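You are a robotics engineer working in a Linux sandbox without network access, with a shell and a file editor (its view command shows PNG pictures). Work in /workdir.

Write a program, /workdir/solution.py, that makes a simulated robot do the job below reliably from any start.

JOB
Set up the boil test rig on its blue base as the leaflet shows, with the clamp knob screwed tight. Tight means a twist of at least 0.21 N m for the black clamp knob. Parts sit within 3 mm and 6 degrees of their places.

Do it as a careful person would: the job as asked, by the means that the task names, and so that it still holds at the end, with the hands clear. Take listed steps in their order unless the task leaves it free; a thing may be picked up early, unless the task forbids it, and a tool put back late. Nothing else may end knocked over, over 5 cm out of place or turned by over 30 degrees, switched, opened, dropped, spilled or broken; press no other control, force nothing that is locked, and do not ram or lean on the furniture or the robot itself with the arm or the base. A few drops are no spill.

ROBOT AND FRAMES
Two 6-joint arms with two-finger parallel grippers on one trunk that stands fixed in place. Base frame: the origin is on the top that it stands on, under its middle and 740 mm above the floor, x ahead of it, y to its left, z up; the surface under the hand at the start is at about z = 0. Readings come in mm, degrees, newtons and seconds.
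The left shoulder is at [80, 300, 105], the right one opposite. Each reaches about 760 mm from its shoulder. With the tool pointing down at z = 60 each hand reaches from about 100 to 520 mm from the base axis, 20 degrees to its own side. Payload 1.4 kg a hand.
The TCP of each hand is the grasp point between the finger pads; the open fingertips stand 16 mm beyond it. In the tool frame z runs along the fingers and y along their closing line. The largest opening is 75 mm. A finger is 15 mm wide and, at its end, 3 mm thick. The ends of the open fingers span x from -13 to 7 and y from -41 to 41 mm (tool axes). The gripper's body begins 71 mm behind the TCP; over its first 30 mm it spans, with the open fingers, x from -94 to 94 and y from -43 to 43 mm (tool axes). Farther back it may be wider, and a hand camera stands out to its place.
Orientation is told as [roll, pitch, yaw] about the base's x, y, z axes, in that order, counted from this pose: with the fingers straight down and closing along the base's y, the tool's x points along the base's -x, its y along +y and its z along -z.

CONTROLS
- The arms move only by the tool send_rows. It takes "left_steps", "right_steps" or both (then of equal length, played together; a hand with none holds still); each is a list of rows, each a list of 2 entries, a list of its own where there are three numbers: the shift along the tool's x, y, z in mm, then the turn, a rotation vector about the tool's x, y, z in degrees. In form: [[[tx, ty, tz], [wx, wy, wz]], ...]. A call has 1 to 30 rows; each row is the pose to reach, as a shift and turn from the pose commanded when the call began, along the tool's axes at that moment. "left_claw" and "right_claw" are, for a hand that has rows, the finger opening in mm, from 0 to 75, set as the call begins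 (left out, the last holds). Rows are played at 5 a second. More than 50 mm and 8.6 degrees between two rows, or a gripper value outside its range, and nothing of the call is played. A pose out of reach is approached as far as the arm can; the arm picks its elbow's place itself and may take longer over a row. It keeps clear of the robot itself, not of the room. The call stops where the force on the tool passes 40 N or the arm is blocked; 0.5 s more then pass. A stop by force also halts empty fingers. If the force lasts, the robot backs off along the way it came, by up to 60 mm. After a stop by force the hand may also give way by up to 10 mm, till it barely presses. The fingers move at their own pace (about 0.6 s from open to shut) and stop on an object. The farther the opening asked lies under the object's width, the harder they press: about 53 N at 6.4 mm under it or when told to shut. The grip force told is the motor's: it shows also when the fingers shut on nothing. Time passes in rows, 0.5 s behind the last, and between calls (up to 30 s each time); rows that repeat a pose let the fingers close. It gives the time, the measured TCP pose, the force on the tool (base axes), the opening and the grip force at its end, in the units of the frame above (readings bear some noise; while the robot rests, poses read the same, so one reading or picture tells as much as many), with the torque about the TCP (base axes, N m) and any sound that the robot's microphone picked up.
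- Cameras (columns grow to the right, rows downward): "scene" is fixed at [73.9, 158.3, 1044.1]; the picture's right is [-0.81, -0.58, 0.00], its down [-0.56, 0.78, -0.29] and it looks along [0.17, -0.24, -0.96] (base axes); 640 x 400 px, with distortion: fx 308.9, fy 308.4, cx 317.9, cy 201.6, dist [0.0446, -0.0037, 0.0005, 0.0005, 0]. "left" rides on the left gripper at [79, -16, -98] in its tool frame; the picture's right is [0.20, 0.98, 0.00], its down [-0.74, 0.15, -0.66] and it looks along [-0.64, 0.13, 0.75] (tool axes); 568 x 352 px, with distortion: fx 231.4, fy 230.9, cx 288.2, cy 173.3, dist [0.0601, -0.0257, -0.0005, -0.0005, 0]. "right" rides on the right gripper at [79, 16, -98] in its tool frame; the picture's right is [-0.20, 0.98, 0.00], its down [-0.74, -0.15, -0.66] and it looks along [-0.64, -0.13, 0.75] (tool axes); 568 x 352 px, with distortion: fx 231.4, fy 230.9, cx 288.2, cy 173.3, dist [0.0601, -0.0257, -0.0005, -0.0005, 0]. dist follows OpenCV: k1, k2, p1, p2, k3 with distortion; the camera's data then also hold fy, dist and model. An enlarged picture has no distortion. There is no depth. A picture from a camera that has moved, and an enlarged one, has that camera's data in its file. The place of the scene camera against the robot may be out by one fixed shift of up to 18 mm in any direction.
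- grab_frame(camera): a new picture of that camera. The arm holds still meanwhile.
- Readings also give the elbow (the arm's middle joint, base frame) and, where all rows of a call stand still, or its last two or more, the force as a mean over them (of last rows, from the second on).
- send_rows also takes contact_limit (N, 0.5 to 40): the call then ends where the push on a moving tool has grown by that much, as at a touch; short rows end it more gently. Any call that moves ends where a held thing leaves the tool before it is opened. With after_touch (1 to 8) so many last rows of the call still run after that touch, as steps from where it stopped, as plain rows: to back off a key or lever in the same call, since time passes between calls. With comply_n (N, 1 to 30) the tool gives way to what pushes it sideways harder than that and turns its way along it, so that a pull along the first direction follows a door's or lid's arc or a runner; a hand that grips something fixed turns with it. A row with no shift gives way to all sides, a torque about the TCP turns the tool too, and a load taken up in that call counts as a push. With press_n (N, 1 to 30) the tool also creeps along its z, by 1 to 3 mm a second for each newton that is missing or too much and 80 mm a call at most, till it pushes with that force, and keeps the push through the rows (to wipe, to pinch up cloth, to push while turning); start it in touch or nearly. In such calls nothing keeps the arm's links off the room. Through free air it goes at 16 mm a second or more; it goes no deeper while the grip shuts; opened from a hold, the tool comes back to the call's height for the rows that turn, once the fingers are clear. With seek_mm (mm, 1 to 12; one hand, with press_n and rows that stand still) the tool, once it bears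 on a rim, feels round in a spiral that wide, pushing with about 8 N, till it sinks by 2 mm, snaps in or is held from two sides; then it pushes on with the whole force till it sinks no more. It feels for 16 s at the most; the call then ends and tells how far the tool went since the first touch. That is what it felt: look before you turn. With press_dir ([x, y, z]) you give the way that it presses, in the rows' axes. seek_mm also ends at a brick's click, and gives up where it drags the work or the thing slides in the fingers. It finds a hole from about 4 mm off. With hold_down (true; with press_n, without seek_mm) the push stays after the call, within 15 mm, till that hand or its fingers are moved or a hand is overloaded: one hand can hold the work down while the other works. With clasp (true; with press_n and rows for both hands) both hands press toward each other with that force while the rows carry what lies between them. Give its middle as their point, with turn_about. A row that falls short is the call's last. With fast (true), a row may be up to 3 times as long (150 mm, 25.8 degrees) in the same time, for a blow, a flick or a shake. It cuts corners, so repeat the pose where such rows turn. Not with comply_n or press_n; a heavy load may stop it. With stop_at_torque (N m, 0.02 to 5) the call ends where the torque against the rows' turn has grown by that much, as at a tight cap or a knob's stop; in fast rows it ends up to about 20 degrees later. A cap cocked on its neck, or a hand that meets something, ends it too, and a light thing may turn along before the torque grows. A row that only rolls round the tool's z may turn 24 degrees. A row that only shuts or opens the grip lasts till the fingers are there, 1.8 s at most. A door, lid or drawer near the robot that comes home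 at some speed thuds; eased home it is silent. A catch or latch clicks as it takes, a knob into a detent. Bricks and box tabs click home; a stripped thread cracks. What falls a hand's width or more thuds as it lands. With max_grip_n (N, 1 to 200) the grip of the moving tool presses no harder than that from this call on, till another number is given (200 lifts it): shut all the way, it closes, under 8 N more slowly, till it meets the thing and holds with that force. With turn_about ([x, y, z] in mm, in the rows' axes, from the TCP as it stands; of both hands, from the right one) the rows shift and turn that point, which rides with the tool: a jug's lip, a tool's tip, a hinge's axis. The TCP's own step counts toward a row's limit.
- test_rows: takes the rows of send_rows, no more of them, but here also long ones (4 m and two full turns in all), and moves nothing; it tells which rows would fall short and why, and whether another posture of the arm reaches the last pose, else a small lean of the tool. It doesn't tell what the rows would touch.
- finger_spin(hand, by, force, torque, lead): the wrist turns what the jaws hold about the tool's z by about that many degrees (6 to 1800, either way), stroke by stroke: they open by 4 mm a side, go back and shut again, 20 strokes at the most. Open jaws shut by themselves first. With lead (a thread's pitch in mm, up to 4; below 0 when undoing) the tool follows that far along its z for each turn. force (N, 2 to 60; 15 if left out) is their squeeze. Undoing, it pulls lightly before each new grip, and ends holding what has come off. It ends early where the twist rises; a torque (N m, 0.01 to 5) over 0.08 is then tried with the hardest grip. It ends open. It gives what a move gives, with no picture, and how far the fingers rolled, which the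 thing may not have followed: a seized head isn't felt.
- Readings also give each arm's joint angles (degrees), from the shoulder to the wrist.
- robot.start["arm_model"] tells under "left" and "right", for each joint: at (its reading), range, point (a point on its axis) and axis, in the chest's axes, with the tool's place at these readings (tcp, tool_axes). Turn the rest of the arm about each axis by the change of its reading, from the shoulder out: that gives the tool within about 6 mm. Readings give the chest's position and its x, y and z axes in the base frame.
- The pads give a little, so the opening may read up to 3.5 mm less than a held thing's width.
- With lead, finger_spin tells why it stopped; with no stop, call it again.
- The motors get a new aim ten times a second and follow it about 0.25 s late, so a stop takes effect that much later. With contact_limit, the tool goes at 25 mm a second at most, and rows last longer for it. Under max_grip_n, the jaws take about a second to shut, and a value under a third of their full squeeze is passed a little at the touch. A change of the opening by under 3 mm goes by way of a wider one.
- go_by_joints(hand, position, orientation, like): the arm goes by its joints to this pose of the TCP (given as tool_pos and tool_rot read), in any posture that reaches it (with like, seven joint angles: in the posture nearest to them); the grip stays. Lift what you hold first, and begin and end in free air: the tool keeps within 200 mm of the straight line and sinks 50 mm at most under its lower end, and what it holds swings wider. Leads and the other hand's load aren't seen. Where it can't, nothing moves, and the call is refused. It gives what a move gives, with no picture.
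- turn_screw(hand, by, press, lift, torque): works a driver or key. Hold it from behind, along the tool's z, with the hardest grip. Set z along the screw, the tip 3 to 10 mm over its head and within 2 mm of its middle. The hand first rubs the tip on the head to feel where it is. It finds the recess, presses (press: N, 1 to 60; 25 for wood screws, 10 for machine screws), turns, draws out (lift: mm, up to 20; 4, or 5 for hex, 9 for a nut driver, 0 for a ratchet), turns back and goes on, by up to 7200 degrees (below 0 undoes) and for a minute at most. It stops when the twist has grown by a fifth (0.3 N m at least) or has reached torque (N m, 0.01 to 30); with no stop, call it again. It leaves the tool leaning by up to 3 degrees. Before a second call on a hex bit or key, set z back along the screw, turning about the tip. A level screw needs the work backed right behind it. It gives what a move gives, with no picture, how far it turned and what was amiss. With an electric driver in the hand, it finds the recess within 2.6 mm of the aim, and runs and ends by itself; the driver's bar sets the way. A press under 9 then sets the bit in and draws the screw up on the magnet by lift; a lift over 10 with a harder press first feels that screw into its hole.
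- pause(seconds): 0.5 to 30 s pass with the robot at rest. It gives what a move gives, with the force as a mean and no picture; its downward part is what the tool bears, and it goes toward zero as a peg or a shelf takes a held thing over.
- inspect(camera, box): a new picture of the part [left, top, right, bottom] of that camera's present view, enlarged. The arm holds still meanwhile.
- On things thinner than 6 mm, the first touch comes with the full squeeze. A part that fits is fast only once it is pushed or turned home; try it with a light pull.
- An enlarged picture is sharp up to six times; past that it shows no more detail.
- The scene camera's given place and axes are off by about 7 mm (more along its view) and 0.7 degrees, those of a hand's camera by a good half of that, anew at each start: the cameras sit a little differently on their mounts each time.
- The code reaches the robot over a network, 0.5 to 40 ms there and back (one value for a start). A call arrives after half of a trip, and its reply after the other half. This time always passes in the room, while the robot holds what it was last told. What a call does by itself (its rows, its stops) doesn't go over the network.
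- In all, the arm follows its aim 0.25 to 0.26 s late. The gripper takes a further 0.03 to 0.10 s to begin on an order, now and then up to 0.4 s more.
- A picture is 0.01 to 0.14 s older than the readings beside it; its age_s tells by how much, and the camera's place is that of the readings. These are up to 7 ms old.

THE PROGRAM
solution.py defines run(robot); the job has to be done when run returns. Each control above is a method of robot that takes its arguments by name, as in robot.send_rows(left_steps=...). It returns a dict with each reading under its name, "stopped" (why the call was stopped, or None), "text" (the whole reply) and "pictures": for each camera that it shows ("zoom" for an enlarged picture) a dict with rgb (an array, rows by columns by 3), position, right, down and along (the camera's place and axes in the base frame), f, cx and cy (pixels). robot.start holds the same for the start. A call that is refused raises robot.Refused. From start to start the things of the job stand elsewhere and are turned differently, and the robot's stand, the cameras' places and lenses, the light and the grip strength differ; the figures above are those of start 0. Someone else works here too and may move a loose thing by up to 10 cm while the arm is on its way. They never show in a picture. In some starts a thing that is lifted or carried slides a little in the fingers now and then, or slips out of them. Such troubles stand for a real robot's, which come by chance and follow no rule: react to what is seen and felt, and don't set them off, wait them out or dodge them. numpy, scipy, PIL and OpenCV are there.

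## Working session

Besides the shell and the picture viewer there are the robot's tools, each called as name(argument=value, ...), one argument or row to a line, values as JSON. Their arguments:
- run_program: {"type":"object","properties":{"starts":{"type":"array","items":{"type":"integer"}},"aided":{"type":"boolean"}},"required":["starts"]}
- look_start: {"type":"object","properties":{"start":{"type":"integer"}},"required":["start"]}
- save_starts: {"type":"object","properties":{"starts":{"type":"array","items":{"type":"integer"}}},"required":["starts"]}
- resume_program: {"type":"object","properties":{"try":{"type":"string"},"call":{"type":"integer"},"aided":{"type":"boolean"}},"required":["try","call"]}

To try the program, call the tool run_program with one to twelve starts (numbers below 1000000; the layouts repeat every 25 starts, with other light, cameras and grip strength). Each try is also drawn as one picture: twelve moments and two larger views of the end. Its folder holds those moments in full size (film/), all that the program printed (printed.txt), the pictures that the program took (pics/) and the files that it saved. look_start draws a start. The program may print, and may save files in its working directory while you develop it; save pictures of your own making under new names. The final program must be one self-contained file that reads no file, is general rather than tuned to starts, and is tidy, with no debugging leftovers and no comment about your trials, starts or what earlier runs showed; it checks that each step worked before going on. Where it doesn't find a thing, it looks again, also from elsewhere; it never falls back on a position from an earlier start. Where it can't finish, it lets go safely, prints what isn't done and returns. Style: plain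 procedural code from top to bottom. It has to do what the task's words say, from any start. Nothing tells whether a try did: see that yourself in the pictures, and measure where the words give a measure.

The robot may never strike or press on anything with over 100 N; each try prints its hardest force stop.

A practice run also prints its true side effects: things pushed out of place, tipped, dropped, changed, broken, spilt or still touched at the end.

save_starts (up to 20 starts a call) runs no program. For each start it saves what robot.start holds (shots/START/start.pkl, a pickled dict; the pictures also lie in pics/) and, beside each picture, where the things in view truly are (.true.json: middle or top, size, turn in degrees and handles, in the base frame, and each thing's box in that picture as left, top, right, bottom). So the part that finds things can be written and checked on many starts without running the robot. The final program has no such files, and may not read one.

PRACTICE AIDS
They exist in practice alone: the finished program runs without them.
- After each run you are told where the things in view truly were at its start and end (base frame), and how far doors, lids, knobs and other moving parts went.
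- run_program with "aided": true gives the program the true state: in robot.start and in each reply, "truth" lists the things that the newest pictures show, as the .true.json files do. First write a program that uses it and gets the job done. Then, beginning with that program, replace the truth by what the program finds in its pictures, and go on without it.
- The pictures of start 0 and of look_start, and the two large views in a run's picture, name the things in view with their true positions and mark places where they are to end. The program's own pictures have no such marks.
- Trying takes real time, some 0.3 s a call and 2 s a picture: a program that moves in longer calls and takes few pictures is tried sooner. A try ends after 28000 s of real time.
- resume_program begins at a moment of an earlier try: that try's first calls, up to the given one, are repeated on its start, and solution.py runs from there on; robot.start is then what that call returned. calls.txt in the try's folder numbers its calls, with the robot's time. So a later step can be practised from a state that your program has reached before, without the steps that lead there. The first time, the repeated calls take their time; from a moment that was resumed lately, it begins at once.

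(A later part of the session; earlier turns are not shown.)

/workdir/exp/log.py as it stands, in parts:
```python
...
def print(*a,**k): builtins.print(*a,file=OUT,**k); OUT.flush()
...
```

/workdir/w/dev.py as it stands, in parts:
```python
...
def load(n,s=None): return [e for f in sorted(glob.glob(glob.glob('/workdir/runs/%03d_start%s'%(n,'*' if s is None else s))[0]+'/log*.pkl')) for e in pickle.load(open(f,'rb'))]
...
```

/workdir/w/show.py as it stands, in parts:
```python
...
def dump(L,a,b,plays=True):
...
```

```bash
cd /workdir/w; cat > v70.py <<'E'
import sys,glob,pickle,numpy as np
for d in sorted(glob.glob('/workdir/runs/039_*')):
    L=[e for f in sorted(glob.glob(d+'/log_*.pkl')) for e in pickle.load(open(f,'rb'))]
    hs=[]; n=0
    for e in L:
        if e['tag']=='sway': n+=1
        if e['tag']=='knob': hs.append('%d:%.1f'%(n,e['pose'][2,3]-9))
    st=[l for l in open(d+'/out.txt') if 'strokes of' in l]
    print(d[-3:],[s.split('strokes of')[1].split()[0] for s in st],' '.join(hs))
E
python v70.py; for d in /workdir/runs/039_*; do grep -h firm $d/out.txt | tr '\n' ' '; echo; done
```

```text
126 ['105', '105'] 0:190.2 1:190.1 2:189.9 3:189.8 4:189.6 5:189.3 6:189.0 7:188.8 9:188.6 12:188.0 13:187.7 15:187.3 16:187.0 17:186.7 18:186.5 19:186.2 20:186.0 21:185.8 22:185.5 23:185.3 24:185.0 25:184.9 26:184.7 27:184.4 28:184.2 29:183.9 30:183.6 31:183.7 32:183.7 34:183.5
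129 ['105'] 0:189.9 3:189.3 6:188.5 9:187.5 12:186.3 15:185.4 18:184.4 21:183.9 22:183.5
130 ['105'] 0:190.0 3:189.5 6:188.8 9:188.2 10:187.6 11:187.1 12:186.8 13:186.3 15:185.9 16:185.4 17:184.7 18:184.2 19:183.8 21:183.4 23:183.1
131 ['105'] 0:190.5 3:189.9 6:189.0 9:188.1 10:187.6 12:186.8 15:185.9 18:185.3 19:184.8 21:184.3 24:183.9
132 ['105'] 0:190.2 1:190.1 2:189.8 3:189.5 4:188.8 5:188.4 6:188.2 7:187.8 8:187.4 9:187.0 10:186.6 11:186.3 12:185.9 13:185.6 14:185.3 15:185.0 16:184.7 17:184.4 18:184.1 19:183.9 20:183.6 21:183.5 22:183.4 23:183.3 24:183.2
133 ['105'] 0:190.5 1:190.5 3:190.2 5:189.8 6:189.5 7:189.3 8:189.0 9:188.6 10:188.2 11:187.9 12:187.7 13:187.5 14:187.1 15:186.8 16:186.5 17:186.2 18:185.8 19:185.1 20:184.6 21:184.1 22:183.8 23:183.5 24:183.2
137 ['105', '105'] 0:190.3 1:190.1 2:190.0 3:189.7 4:189.4 6:189.0 7:188.7 8:188.4 9:188.0 10:187.8 11:187.6 12:187.4 13:187.1 14:187.0 15:186.6 16:186.4 17:186.1 18:186.0 19:185.8 20:185.5 21:185.3 22:184.9 23:184.7 24:184.5 25:184.5 27:184.4 28:184.4 29:184.4 30:184.4 31:184.3 32:184.2 33:183.9 34:183.7
138 ['105', '90'] 0:190.7 3:190.3 4:189.9 5:189.6 6:189.4 7:189.0 8:188.7 9:188.6 10:188.4 12:188.1 13:187.8 14:187.5 15:187.4 16:187.2 17:186.9 18:186.6 19:186.3 21:186.0 22:185.6 24:185.0 25:184.5 27:184.2 30:183.5 31:183.6 32:183.6
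140 ['105'] 0:190.5 3:190.3 4:189.9 6:189.2 9:188.5 12:187.8 13:187.3 15:186.8 16:186.1 18:185.6 21:184.5 24:183.9 27:183.5
143 ['105'] 0:189.9 1:189.9 3:189.5 6:188.6 8:187.9 9:187.5 10:187.3 11:186.9 12:186.5 13:186.2 14:185.6 15:185.3 16:185.0 17:184.7 18:184.4 20:184.2 21:183.9 22:183.5 24:182.9
144 ['105'] 0:189.8 1:189.5 3:189.0 6:188.4 9:187.6 11:186.9 12:186.3 13:185.9 15:185.3 16:184.9 17:184.5 18:184.2 21:183.7 22:183.4 24:183.2
147 ['105'] 0:190.0 1:189.9 3:189.5 6:188.7 9:187.8 10:187.3 11:186.8 12:186.4 13:186.1 14:185.7 15:185.2 16:185.0 17:184.8 18:184.6 19:184.4 21:184.3 22:184.0 23:184.0 24:183.9
   firm 92 [0.31 0.26 0.24 0.32 0.51 0.31 0.56] z 183.7    firm 14 [0.72 0.48 0.74] z 183.5 
   firm 103 [0.28 0.3  0.38 0.28 0.41 0.36 0.61] z 183.9    firm 14 [0.63 0.48 0.69] z 183.5 
   firm 46 [0.22 0.26 0.3  0.36 0.45 0.49] z 183.4    firm 14 [0.35 0.58 0.54] z 183.1 
   firm 15 [0.82] z 184.3    firm 14 [0.48 0.59 0.77] z 183.9 
   firm 42 [0.23 0.33 0.41 0.48 0.54] z 183.3    firm 14 [0.62 0.61 0.74] z 183.2 
   firm 84 [0.25 0.28 0.36 0.39 0.42 0.49 0.58] z 183.5    firm 14 [0.43 0.48 0.66] z 183.2 
   firm 23 [0.54 0.55 0.58] z 183.9    firm 14 [0.5  0.45 0.42] z 183.7 
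   firm 23 [0.5  0.43 0.52] z 183.5    firm 19 [0.77 0.75] z 183.6    firm 14 [0.38 0.64 0.91] z 183.6 
   firm 19 [0.68 0.77] z 184.0    firm 6 [0.96] z 183.5 
   firm 80 [0.1  0.31 0.25 0.39 0.43 0.44 0.51] z 183.5    firm 14 [0.58 0.62 0.76] z 182.9 
   firm 50 [0.17 0.26 0.33 0.27 0.38 0.47 0.55] z 183.4    firm 14 [0.52 0.49 0.54] z 183.2 
   firm 72 [0.05 0.12 0.17 0.37 0.44 0.44 0.51] z 184.0    firm 18 [0.27 0.41 0.46 0.55] z 183.9 
```

```bash
cd /workdir; cp -r src w/src_bak8; cat > w/wrapper.py <<'E'
import tokenize,io,glob,ast,sys
LIM=120
def wrap_file(path,write):
    src=open(path).read(); lines=src.split('\n'); toks=list(tokenize.generate_tokens(io.StringIO(src).readline))
    stack=[]; cands={}; prev=None; doc=set()
    for t in toks:
        if t.type==tokenize.STRING and t.string.startswith('"""'): doc|=set(range(t.start[0],t.end[0]+1))
        if t.type==tokenize.COMMENT: doc.add(t.start[0])
        if prev and stack and prev.end[0]==t.start[0] and prev.end[1]<t.start[1]:
            pr={'for':0,'if':0.5,'else':1,'or':1,'and':1,'+':2,'-':2,'&':2,'|':2,'*':3,'/':3,'@':3}.get(t.string)
            if prev.string==',' and not inside_for(toks,t): pr=1.5
            elif prev.string==',': pr=None
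            if pr is not None: cands.setdefault(t.start[0],[]).append((len(stack),pr,t.start[1],stack[-1]))
        if t.type==tokenize.OP and t.string in '([{': stack.append(t.end[1])
        if t.type==tokenize.OP and t.string in ')]}': stack.pop()
        if t.type not in(tokenize.NL,): prev=t
    for n,l in enumerate(lines,1):
        if len(l)>LIM:
            ok=[c for c in cands.get(n,[]) if c[2]-1<=LIM and c[3]+len(l)-c[2]<=LIM and c[3]<70 and len(l)-c[2]>14] if n not in doc else []
            if ok:
                d,pr,col,ind=min(ok,key=lambda c:(c[0],c[1],-c[2]))
                lines[n-1]=l[:col].rstrip()+'\n'+' '*ind+l[col:]
                if not write: print(f'{path[4]}{n} AUTO\n'+lines[n-1])
            else: print(f'{path[4]}{n} HAND\n'+l)
    new='\n'.join(lines); assert ast.dump(ast.parse(new))==ast.dump(ast.parse(src))
    if write: open(path,'w').write(new)
def inside_for(toks,t):
    i=toks.index(t); d=0
    for u in toks[i::-1][1:]:
        if u.string in')]}' and u.type==tokenize.OP: d+=1
        elif u.string in'([{' and u.type==tokenize.OP:
            d-=1
            if d<0: return False
        elif d==0 and u.string=='in': return False
        elif d==0 and u.string=='for': return True
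for p in sorted(glob.glob('src/*.py')): wrap_file(p,len(sys.argv)>1)
E
python w/wrapper.py
```

```text
a136 HAND
    return SHOULDER[0] + UPPER_ARM[2] * np.sin(a) + FOREARM[0] * np.cos(b) + FOREARM[2] * np.sin(b) + WRIST[0] * np.cos(c)
c35 AUTO
    points, ways, worth, share = edge_points(shape, inverse(T)[:3, 3], count,
                                             lambda points: in_frame(pic, apply(T, points)))
c70 AUTO
    weight = np.where(peak, here ** 2 / (here ** 2 + 0.06 ** 2),
                      0) * (0.5 + 0.5 * here / (here.max(1, keepdims=True) + 1e-6))
c112 AUTO
            points, ways, worth, in_view = visible_edges(pic, shape, back @ fit.pose, count,
                                                         [(m, back @ To) for m, To in blockers])
c128 AUTO
        fit.pose, fit.share, fit.evidence = fit.pose @ nudge(step,
                                                             middle), met @ worth / worth.sum(), (met - CHANCE) @ worth
d24 AUTO
    return [(np.array([x, 0.0, z]), turn(Z * h), width, merit - 0.5 * i) for i, z in enumerate(heights) for x in along
            for h in headings]
d44 AUTO
    core = np.vstack([np.zeros((0, 3))]
                     + [apply(P, 0.6 * half * np.vstack([np.eye(3), -np.eye(3)])) for P, half, _ in blocks])
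d45 AUTO
    return Record(name=name, solids=solids, shape=shape, blocks=list(blocks), grips=list(holds), rests=rests,
                  lies=np.vstack(lies),
d47 AUTO
                  middle=shape["middle"], radius=shape["radius"], foot=Z * shape["V"][:, 2].min(),
                  skin=skin_of(shape, 7.0),
d52 AUTO
    return square([(9.3, -half), (11.5, -half), (11.5, half), (9.3, half), (7.6, half - 1.8),
                   (7.6, 1.8 - half)], closed=True)
d64 AUTO
    prism([(67 - back, 100 - back, z)
           for back, z in ((1.4, 4.3), (0.4, 4.7), (0, 5.7), (0, 12.5), (0.4, 13.5), (1.4, 13.9))]),
d78 AUTO
SIMMER = kind("simmer ring",
              [lathe([(21.5, -6), (23, -6), (23, 5), (22, 6), (13.1, 6), (13.1, 2), (21.5, 2)], closed=True)],
d80 AUTO
SPACER = kind("spacer", [sleeve(29.5)], [block((0, 0, 0), (11.5, 11.5, 29.5))], grips(23, (19, 23, 26)) + by_ends(59),
              4, True, (0, 90))
d89 AUTO
LID = kind("lid", [lathe([(23.5, -8.5), (25, -3), (29, -3), (29, 0), (13, 0), (13, 8.5), (9, 8.5), (7.5, 7),
                          (7.5, -8.5)], closed=True)],
d92 AUTO
BUNG = kind("bung",
            [lathe([(6.8, -8.5), (7.4, -0.4), (11, -0.4), (11, 8.5), (6.3, 8.5), (3.9, 4), (3.9, -8.5)], closed=True)],
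d93 AUTO
            [drum(7.4, -8.5, -0.4), drum(11, -0.4, 8.5)],
            grips(22, (4, 6, 7.5, 9, 10.5)) + grips(22, (2, 0.5), merit=-1),
d104 AUTO
                   [drum(2, -44, 32), drum(21, 32, 44)], grips(42, (38, 40)) + grips(42, (35, 33.5), merit=-4), ROUND,
                   rests=(90, 76, 180))
d107 AUTO
              grips(2, (33, 38)) + grips(2, (33, 38), (-20, 20), merit=-0.7)
              + grips(2, (33, 38), (-36, 36), merit=-2), 2)
d117 AUTO
             box((405, -1500, 0), (900, 1500, 900)), box((-900, 605, 0), (900, 900, 900)),
             box((-900, -1500, 650), (900, 1500, 900))]
d128 HAND
    """A screen's step with the screen tipped in its own plane; let go with its lower corner in the slot, it swings home."""
d130 AUTO
    tipped = shifted(turned(np.eye(4), Y * angle, (43 * side, 0, -45)),
                     -side * np.interp(abs(angle), (8, 29), (0.8, 6.1)) * X)
d131 AUTO
    return Record(**{**vars(upright), "seat": upright.seat @ tipped, "place": upright.place @ tipped,
                     "cost": 3 + abs(angle) / 3})
d137 AUTO
    step(POT_RING, BASE, (*POST, 83), 99, 90, 20), step(SPACER, BASE, (*POST, 122.5), 79),
                 step(POT, POT_RING, (90, 0, 17.5), 10),
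d151 AUTO
           BUNG: (-0.15, 0.65, 0.46), PROBE_ARM: (-0.38, -0.44, 0.41), KNOB: (-0.45, 0.03, 0.04),
           THERMOMETER: (-0.1, 0.08, 0.1)}
e10 AUTO
FINGER_SECTIONS = np.array([(16, -5, -0.45, 2.25), (-10.6, -29, 0.4, 7.1), (-27, -42, 1.2, 14), (-49, -85, 2.3, 23),
                            (-64, -95, 2.5, 26)])
e30 AUTO
FOOT_ZONE = np.vstack([balls for y in (-300, 300)
                       for balls in (beads((68, y - 79, 38), (68, y + 79, 38), 35, 7), [(60, y, 107, 50)])])
e39 AUTO
    return mesh(finger, other, prism([(52, 48, -88), (52, 48, -56)], (-43, 0)),
                lathe([(30, -200), (30, -88)], (-44, 0), sides=8))
e59 AUTO
    zone = np.concatenate([apply(back, FOOT_ZONE[:, :3]), apply(back @ frames[1], SHOULDER_ZONE[:, :3])],
                          -2).astype(np.float32)
e89 AUTO
        flat = np.sqrt(np.maximum(a, 0) ** 2
                       + np.maximum(b, 0) ** 2) + np.minimum(np.maximum(a, b), 0) - corners[k, None]
e111 AUTO
    return blocks + [b for thing in job.things if not thing.held and thing not in without
                     for b in moved(thing.pose, thing.kind.blocks)]
e131 HAND
    """Postures from start to goal with free straight ways between them, high over the bench; near the ends the margins may be less."""
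e135 AUTO
    above = solve_joints(arm.foot,
                         shifted(chain(arm.foot, ends)[-1], np.array([20, 45, 90])[:, None, None] * Z)).reshape(-1, 6)
e139 AUTO
        return ([arm_clearance(arm, q, groups, blocks, MARGIN)
                 for blocks in stacks] >= need).all(0) & (room_of(arm, q) >= least_room)
f20 AUTO
    return error[OFFSETS] + error[SAG] * load + JOINT_PLAY * np.tanh(load
                                                                     / 0.05) + np.linalg.inv(screws) @ error[FOOT_SEAT]
f51 HAND
    """The joint room of postures, in truth and as the robot reads them; less near the robot itself and where it once could not get."""
f53 AUTO
    room = np.min([joint_room(q), joint_room(read),
                   np.interp(own_clearance(arm, q), (-20, -4, 4, 26), (-9, 0, 1.3, 16))]
f87 HAND
    """Pick aims from a fine run of postures, starting and ending gently, and slowly where the readings' error changes fast."""
f100 AUTO
    load = [np.column_stack([apply(arm.hold, arm.load.kind.skin),
                             np.full(len(arm.load.kind.skin), 3.0)])] if arm.load else []
f107 AUTO
    return stacked(supports(job) + obstacles(job)
                   + arm_blocks(other, posture(job, other), opening_of(job, other)) + load)
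f156 HAND
    """Move the aim as the joints change along a run of true postures; it keeps its lead, and leaps the stiction of a joint that turns back."""
g18 AUTO
        uv = flat * (1
                     + arm.bulge * (flat ** 2).sum(1, keepdims=True).clip(0, 0.6)) * arm.lens["f"] + arm.lens["centre"]
g35 HAND
    """Postures from all around that have the point in the picture beyond the fingertips, with the camera's pose in each."""
g36 AUTO
    side, slant, distance, roll, u, v = job.dice.uniform((0, 3, 170, 0, -35, -32),
                                                         (360, 70, 560, 360, 35, -3), (30000, 6)).T
g41 AUTO
    keep = (joint_room(q) > 9) & (np.abs(q[:, 4]) < 62) & (wrist_reach(q) > LEAST_WRIST_REACH
                                                           + 45) & (T[:, 2, 3] > 95) & (C[:, 0, 3] > 20)
g73 AUTO
        room = arm_clearance(arm, q[best], hand_balls(arm, NARROW),
                             stacked([OVER_LOOSE_PARTS, *obstacles(job), *idle, *keep_off]), margin)
g103 AUTO
    return {"tone": sample(pic["tone"], project(pic, seen)), "shown": in_frame(pic, seen, 1), "spots": spots,
            "scale": scale,
g104 AUTO
            "pose": pose(eye, np.diag([1.0, -1, -1])), "f": (eye - middle)[2] / scale,
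            "centre": (eye - spots[0, 0])[:2] * [1, -1] / scale}
g131 AUTO
    fits = [fit_pose(BASE.shape, slid(pics[0], T, BASE.middle, shift), sights[:1], held_by(15, 4), (14, 8, 4, 2.5), 500)
            for shift in shifts]
g167 AUTO
            seen_off.append((weight
                             @ np.hstack([apply(off, middle) - middle, rotvec_of(off[:, :3, :3])])[..., None])[..., 0])
g187 HAND
    """Look over the bench from high up, from one place after another, and again where a part of the blue base shows, till most of it does."""
g214 AUTO
        points = apply(job.base.pose,
                       [(x, y, 5) for x in (-75, 75) for y in (-108, 108)] + [(*POST, 100), (*POST, 180)])
g218 AUTO
            fresh = np.min([np.linalg.norm((q - seen) / (25, 25, 25, 25, 35, 70), axis=1)
                            for seen in arm.visited] or [0], 0)
g219 AUTO
            risky = (tips[:, 2] < (300 if known < 2 else 170)) | (tips[:, 0] > job.base.pose[0, 3]
                                                                  + 110) | (wrist_reach(q) < 160)
g220 AUTO
            return np.minimum(fresh, 3) * 0.6 - np.abs(np.linalg.norm(ways, axis=1)
                                                       - 330) / 250 - (elevation(ways) < 32) * 3 - risky * 9
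g225 AUTO
        pics = [look(job, arm, points.mean(0) + (1.6 if known < 2 else 1.15) * (points - points.mean(0))),
                look(job, arm)]
g241 AUTO
    best = max((fit_pose(LEAFLET.shape, T, sights, level, (16, 8, 3), 120) for T in starts),
               key=lambda fit: fit.evidence)
g256 AUTO
        C = pose(shot["position"],
                 Rotation.from_matrix(np.column_stack([shot["right"], shot["down"], shot["along"]])).as_matrix())
g257 AUTO
        arms[hand] = Record(hand=hand, aim=aim, way=np.zeros(6), slack=np.zeros(6), foot=FOOT[hand],
                            error=USUAL_ERROR.copy(), sightings=[], visited=[],
g260 AUTO
                            home=np.array([side * 5.0, -36, 12, 66, 0, 0]), meant=None, barred=[], load=None,
                            hold=None, rig=None)
g263 AUTO
    return Record(robot=robot, reading=robot.start, arms=arms, dice=np.random.default_rng(0), things=[], base=None,
                  bench=None, leaflet=None, wide_views=[],
g264 AUTO
                  mounted=[], tight=False, at_rest=True, stopped=None, last_place=None, stops=[], direct=True,
                  setbacks=0, leeway=1.0,
h10 AUTO
    return np.abs(apply(inverse((job.bench if flat is BOARD else job.base.pose) @ flat[0]),
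                        points)[..., :2]) - flat[1][:2]
h15 AUTO
    return [(shifted(P, side * (half + 1) * axis - Z), half * (1 - axis) + 2 * axis - Z, 0.0) for axis in (X, Y)
            for side in (-1, 1)]
h90 AUTO
    scores, shifts = (np.array(column)
                      for column in zip(*best_shifts(top, kind, inverse(top["pose"]) @ poses, span / top["scale"], 2)))
h105 HAND
    """Look closely at the seed; gives the fit, with its kind, that best accounts for the edges and colours there, or None."""
h174 HAND
    """Take in anew all loose parts that this hand's camera shows, and the doubted one in any case; gives its picture."""
h184 AUTO
        if not blocked(eye, np.array([2 * seed - eye]),
                       [b for t in job.things[known:] for b in moved(t.pose, t.kind.blocks)])[0]:
h217 AUTO
            return np.minimum(elevation(ways),
                              72) / 12 - np.abs(np.linalg.norm(ways, axis=1) - 400) / 100 + 4 * unit(ways) @ side
h220 AUTO
            arm = take_view(job, best_views(job, list(job.arms.values()), job.dice.permutation(spots[away < 190])[:24],
                                            liking, checks=10))
i20 AUTO
            fingers, palm = (clearance(apply(tools, balls[:, :3]), balls[:, 3], stacked(kind.blocks), 8)
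                             for balls in hand_balls(arm, width + 4))
i38 AUTO
    under, around = (arm_clearance(arm, q, [fingers, palm + [0, 0, 0, 2]], stack, enough)
                     for stack, enough in zip(stacks, (3, 6)))
i48 HAND
    """For each hold, the best way to have the thing at T or at a pose just like it: cost, tool pose, and the rise left over.
i54 AUTO
    stacks = stacked(supports(job)), stacked(around + (moved(T, thing.kind.blocks)
                                                       if spread == TAKE_GAP else [])), stacked(around)
i90 HAND
    """Where the step's part goes in the thing that takes it; within the play that it has there, toward its true place."""
i99 HAND
    A hold far to the side of what goes in is of no use here, and one that hides the thermometer's tip from the camera is poor.
i112 AUTO
    liking = clearance(spots[:, None], [0.0], stack,
                       kind.radius + 45) - np.abs(spots[:, 0] - 270) / 5 - np.abs(spots[:, 1]) / 8
i120 AUTO
        places += list(poses[(np.ptp(ground_height(job, skins), axis=1) < 0.5)
                             & (clearance(skins, [0.0], stack, 20) > 14)])
i127 HAND
    It may be let go tilted, to tip into its rest: a little if it can lie on its side, steeply if it is flat and lies wrong.
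i130 AUTO
    tips = [(12, 0)] if kind not in FLAT else [(40, 0), (58, 0), (58, 18), (66, 36),
                                               (66, 56)] if thing.pose[2, 2] < 0.5 else []
i134 AUTO
        cost = min((ways_at(job, arm, thing, holds_of(arm, kind), T, slant=0.1).costs
                    + holds_of(arm, kind).costs + costs).min()
i140 AUTO
            stops += [(cost + 1 + (angle + 2 * rise) / 24, S)
                      for S in shifted(settled(job, kind, tilted, T[:3, 3] + 1e5 * Z), rise * Z)]
i171 AUTO
                        Record(tools=holds.tools[able], widths=holds.widths[able],
                               costs=(holds.costs + taking.costs)[able])))
j15 AUTO
    return Record(shape=shape, pose=T, known=rows.T @ held_by(mm, degrees) @ rows + no_spin, share=0.0,
                  in_view=0.0, evidence=0.0)
j19 HAND
    """Bring the track up to these sights, seeking its edges within about so many millimetres, from so many first guesses."""
j30 AUTO
    fit = max((fit_pose(track.shape, track.pose, sights, track.known, reach, count, start)
               for start in starts), key=merit)
j48 AUTO
    return new_track(arm.load.kind.shape, arm.hold, PINCH, looseness * np.array([1.5, 0.8, 1.5]),
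                     looseness * np.array([1.5, 4, 2]))
j52 HAND
    """See how the hand holds its load; if that matches worse than before, it may have slid, and is sought more widely."""
j54 AUTO
    sights = [(pic, back @ C, [(shape, back @ T) for shape, T in blockers])
              for pic, C, blockers in sights_of(job, pics, arm.load)]
j114 AUTO
            track = new_track(thing.kind.shape, thing.pose, thing.pose[:3, 3],
                              (0.6, 0.6, 1.5 if step.kind is KNOB else 0.5), (1.2, 1.2, 2))
j120 HAND
    """Close pictures of the points from these hands, in trimmed frames; anew, the things that can sway are reviewed too."""
j145 HAND
        return 5 * np.minimum(across, 0.9) + 4 * anew - np.abs(elevation(ways) - 30) / 20 - np.abs(np.linalg.norm(ways, axis=1) - 250) / 100
j147 AUTO
    keep_off = [b for T in tools
                for b in arm_blocks(arm, solve_joints(arm.foot, T), opening_of(job, arm) + RELEASE_GAP)]
j180 HAND
    """A track of the thing from close by; it is sought more widely where it matches poorly, and is also tried upside down."""
j183 AUTO
    tilt = 1.0 if abs(wrap(angle_between(T[:3, 2], Z),
                           90)) < 3 and len(leanings(job, middle, kind.radius)) == 1 else 5.0
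j191 AUTO
        turned_over = new_track(kind.shape, track.pose @ nudge(np.r_[0, 0, 0, 180 * X], kind.middle), middle,
                                (3, 3, 2), (2, 2, 3))
j193 HAND
        track = turned_over if turned_over.evidence > 1.25 * track.evidence and turned_over.share > track.share else track
j200 HAND
    """Come down on the thing, following it in the pictures, and lift it as far as planned; not if it lies otherwise than was thought."""
j226 HAND
        arm.load, arm.hold, arm.held_width, thing.held = thing, inverse(tool_pose(job, arm)) @ thing.pose, opening_of(job, arm), True
j291 AUTO
    point = 90 * X if step.kind in (POT_RING,
                                    PROBE_ARM) else step.kind.foot if step.kind is SCREEN else step.kind.middle
j293 AUTO
    from_place, from_best = (norm((apply(T, point) - apply(goal, point))[:2])
                             for goal in (place_of(job, step), seat_of(job, step)))
j295 AUTO
    return max((height if step.kind is KNOB else abs(height)) / (3.2 if step.kind is PROBE_ARM else 2.2),
               tilt / 4.5, aside / 2.2)
j306 AUTO
            points = np.vstack([box_around(step.kind, now, 8),
                                box_around(step.kind, shifted(now, -min(rise + 8, 30) * Z), 14)])
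j316 AUTO
        left = lower(job, arm, goal, rises + [drop] + [-1.5, -2.5, -3.5] * int(drop == 0),
                     step.entry - 3, 5.0 + attempt)
j317 AUTO
        astray = norm((apply(tool_pose(job, arm) @ arm.hold, step.kind.foot)
                       - apply(goal @ arm.hold, step.kind.foot))[:2]) > 5
j358 AUTO
    points = np.vstack([apply(shifted(place, (min(top, step.entry) + 8) * Z),
                              skin * (1, 1, 0.3) + 0.7 * step.kind.foot),
j413 AUTO
    job.stops = job.stops or rate_stops(job, thing, {a: ways_to_seat(job, a, thing, holds_of(a, thing.kind), step).costs
                                                     for a in job.arms.values()})
j434 AUTO
                best = Record(arm=arm, tool=ways.tools[costs.argmin()], width=holds.widths[costs.argmin()],
                              stroke=stroke, cost=costs.min())
j465 AUTO
        angle, felt, before = goal, twist_felt(job, arm,
                                               axis), plan.drags.setdefault(round(goal / 15), [USUAL_DRAG] * 2)
j496 AUTO
    swept = [turned(shifted(plan.tool, rise * Z), -Z * a, knob.pose[:3, 3]) for rise in (-8, 20)
             for a in np.linspace(0, plan.stroke, 5)]
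j542 HAND
    """Forget where the loose parts lay, and look over the bench till none is lacking; after setbacks, over all of it."""
z12 AUTO
    undone = [f"mount the {step.kind.name}"
              for step in LEAFLET_STEPS[len(job.mounted):]] + ["tighten the knob"] * (not job.tight)
```

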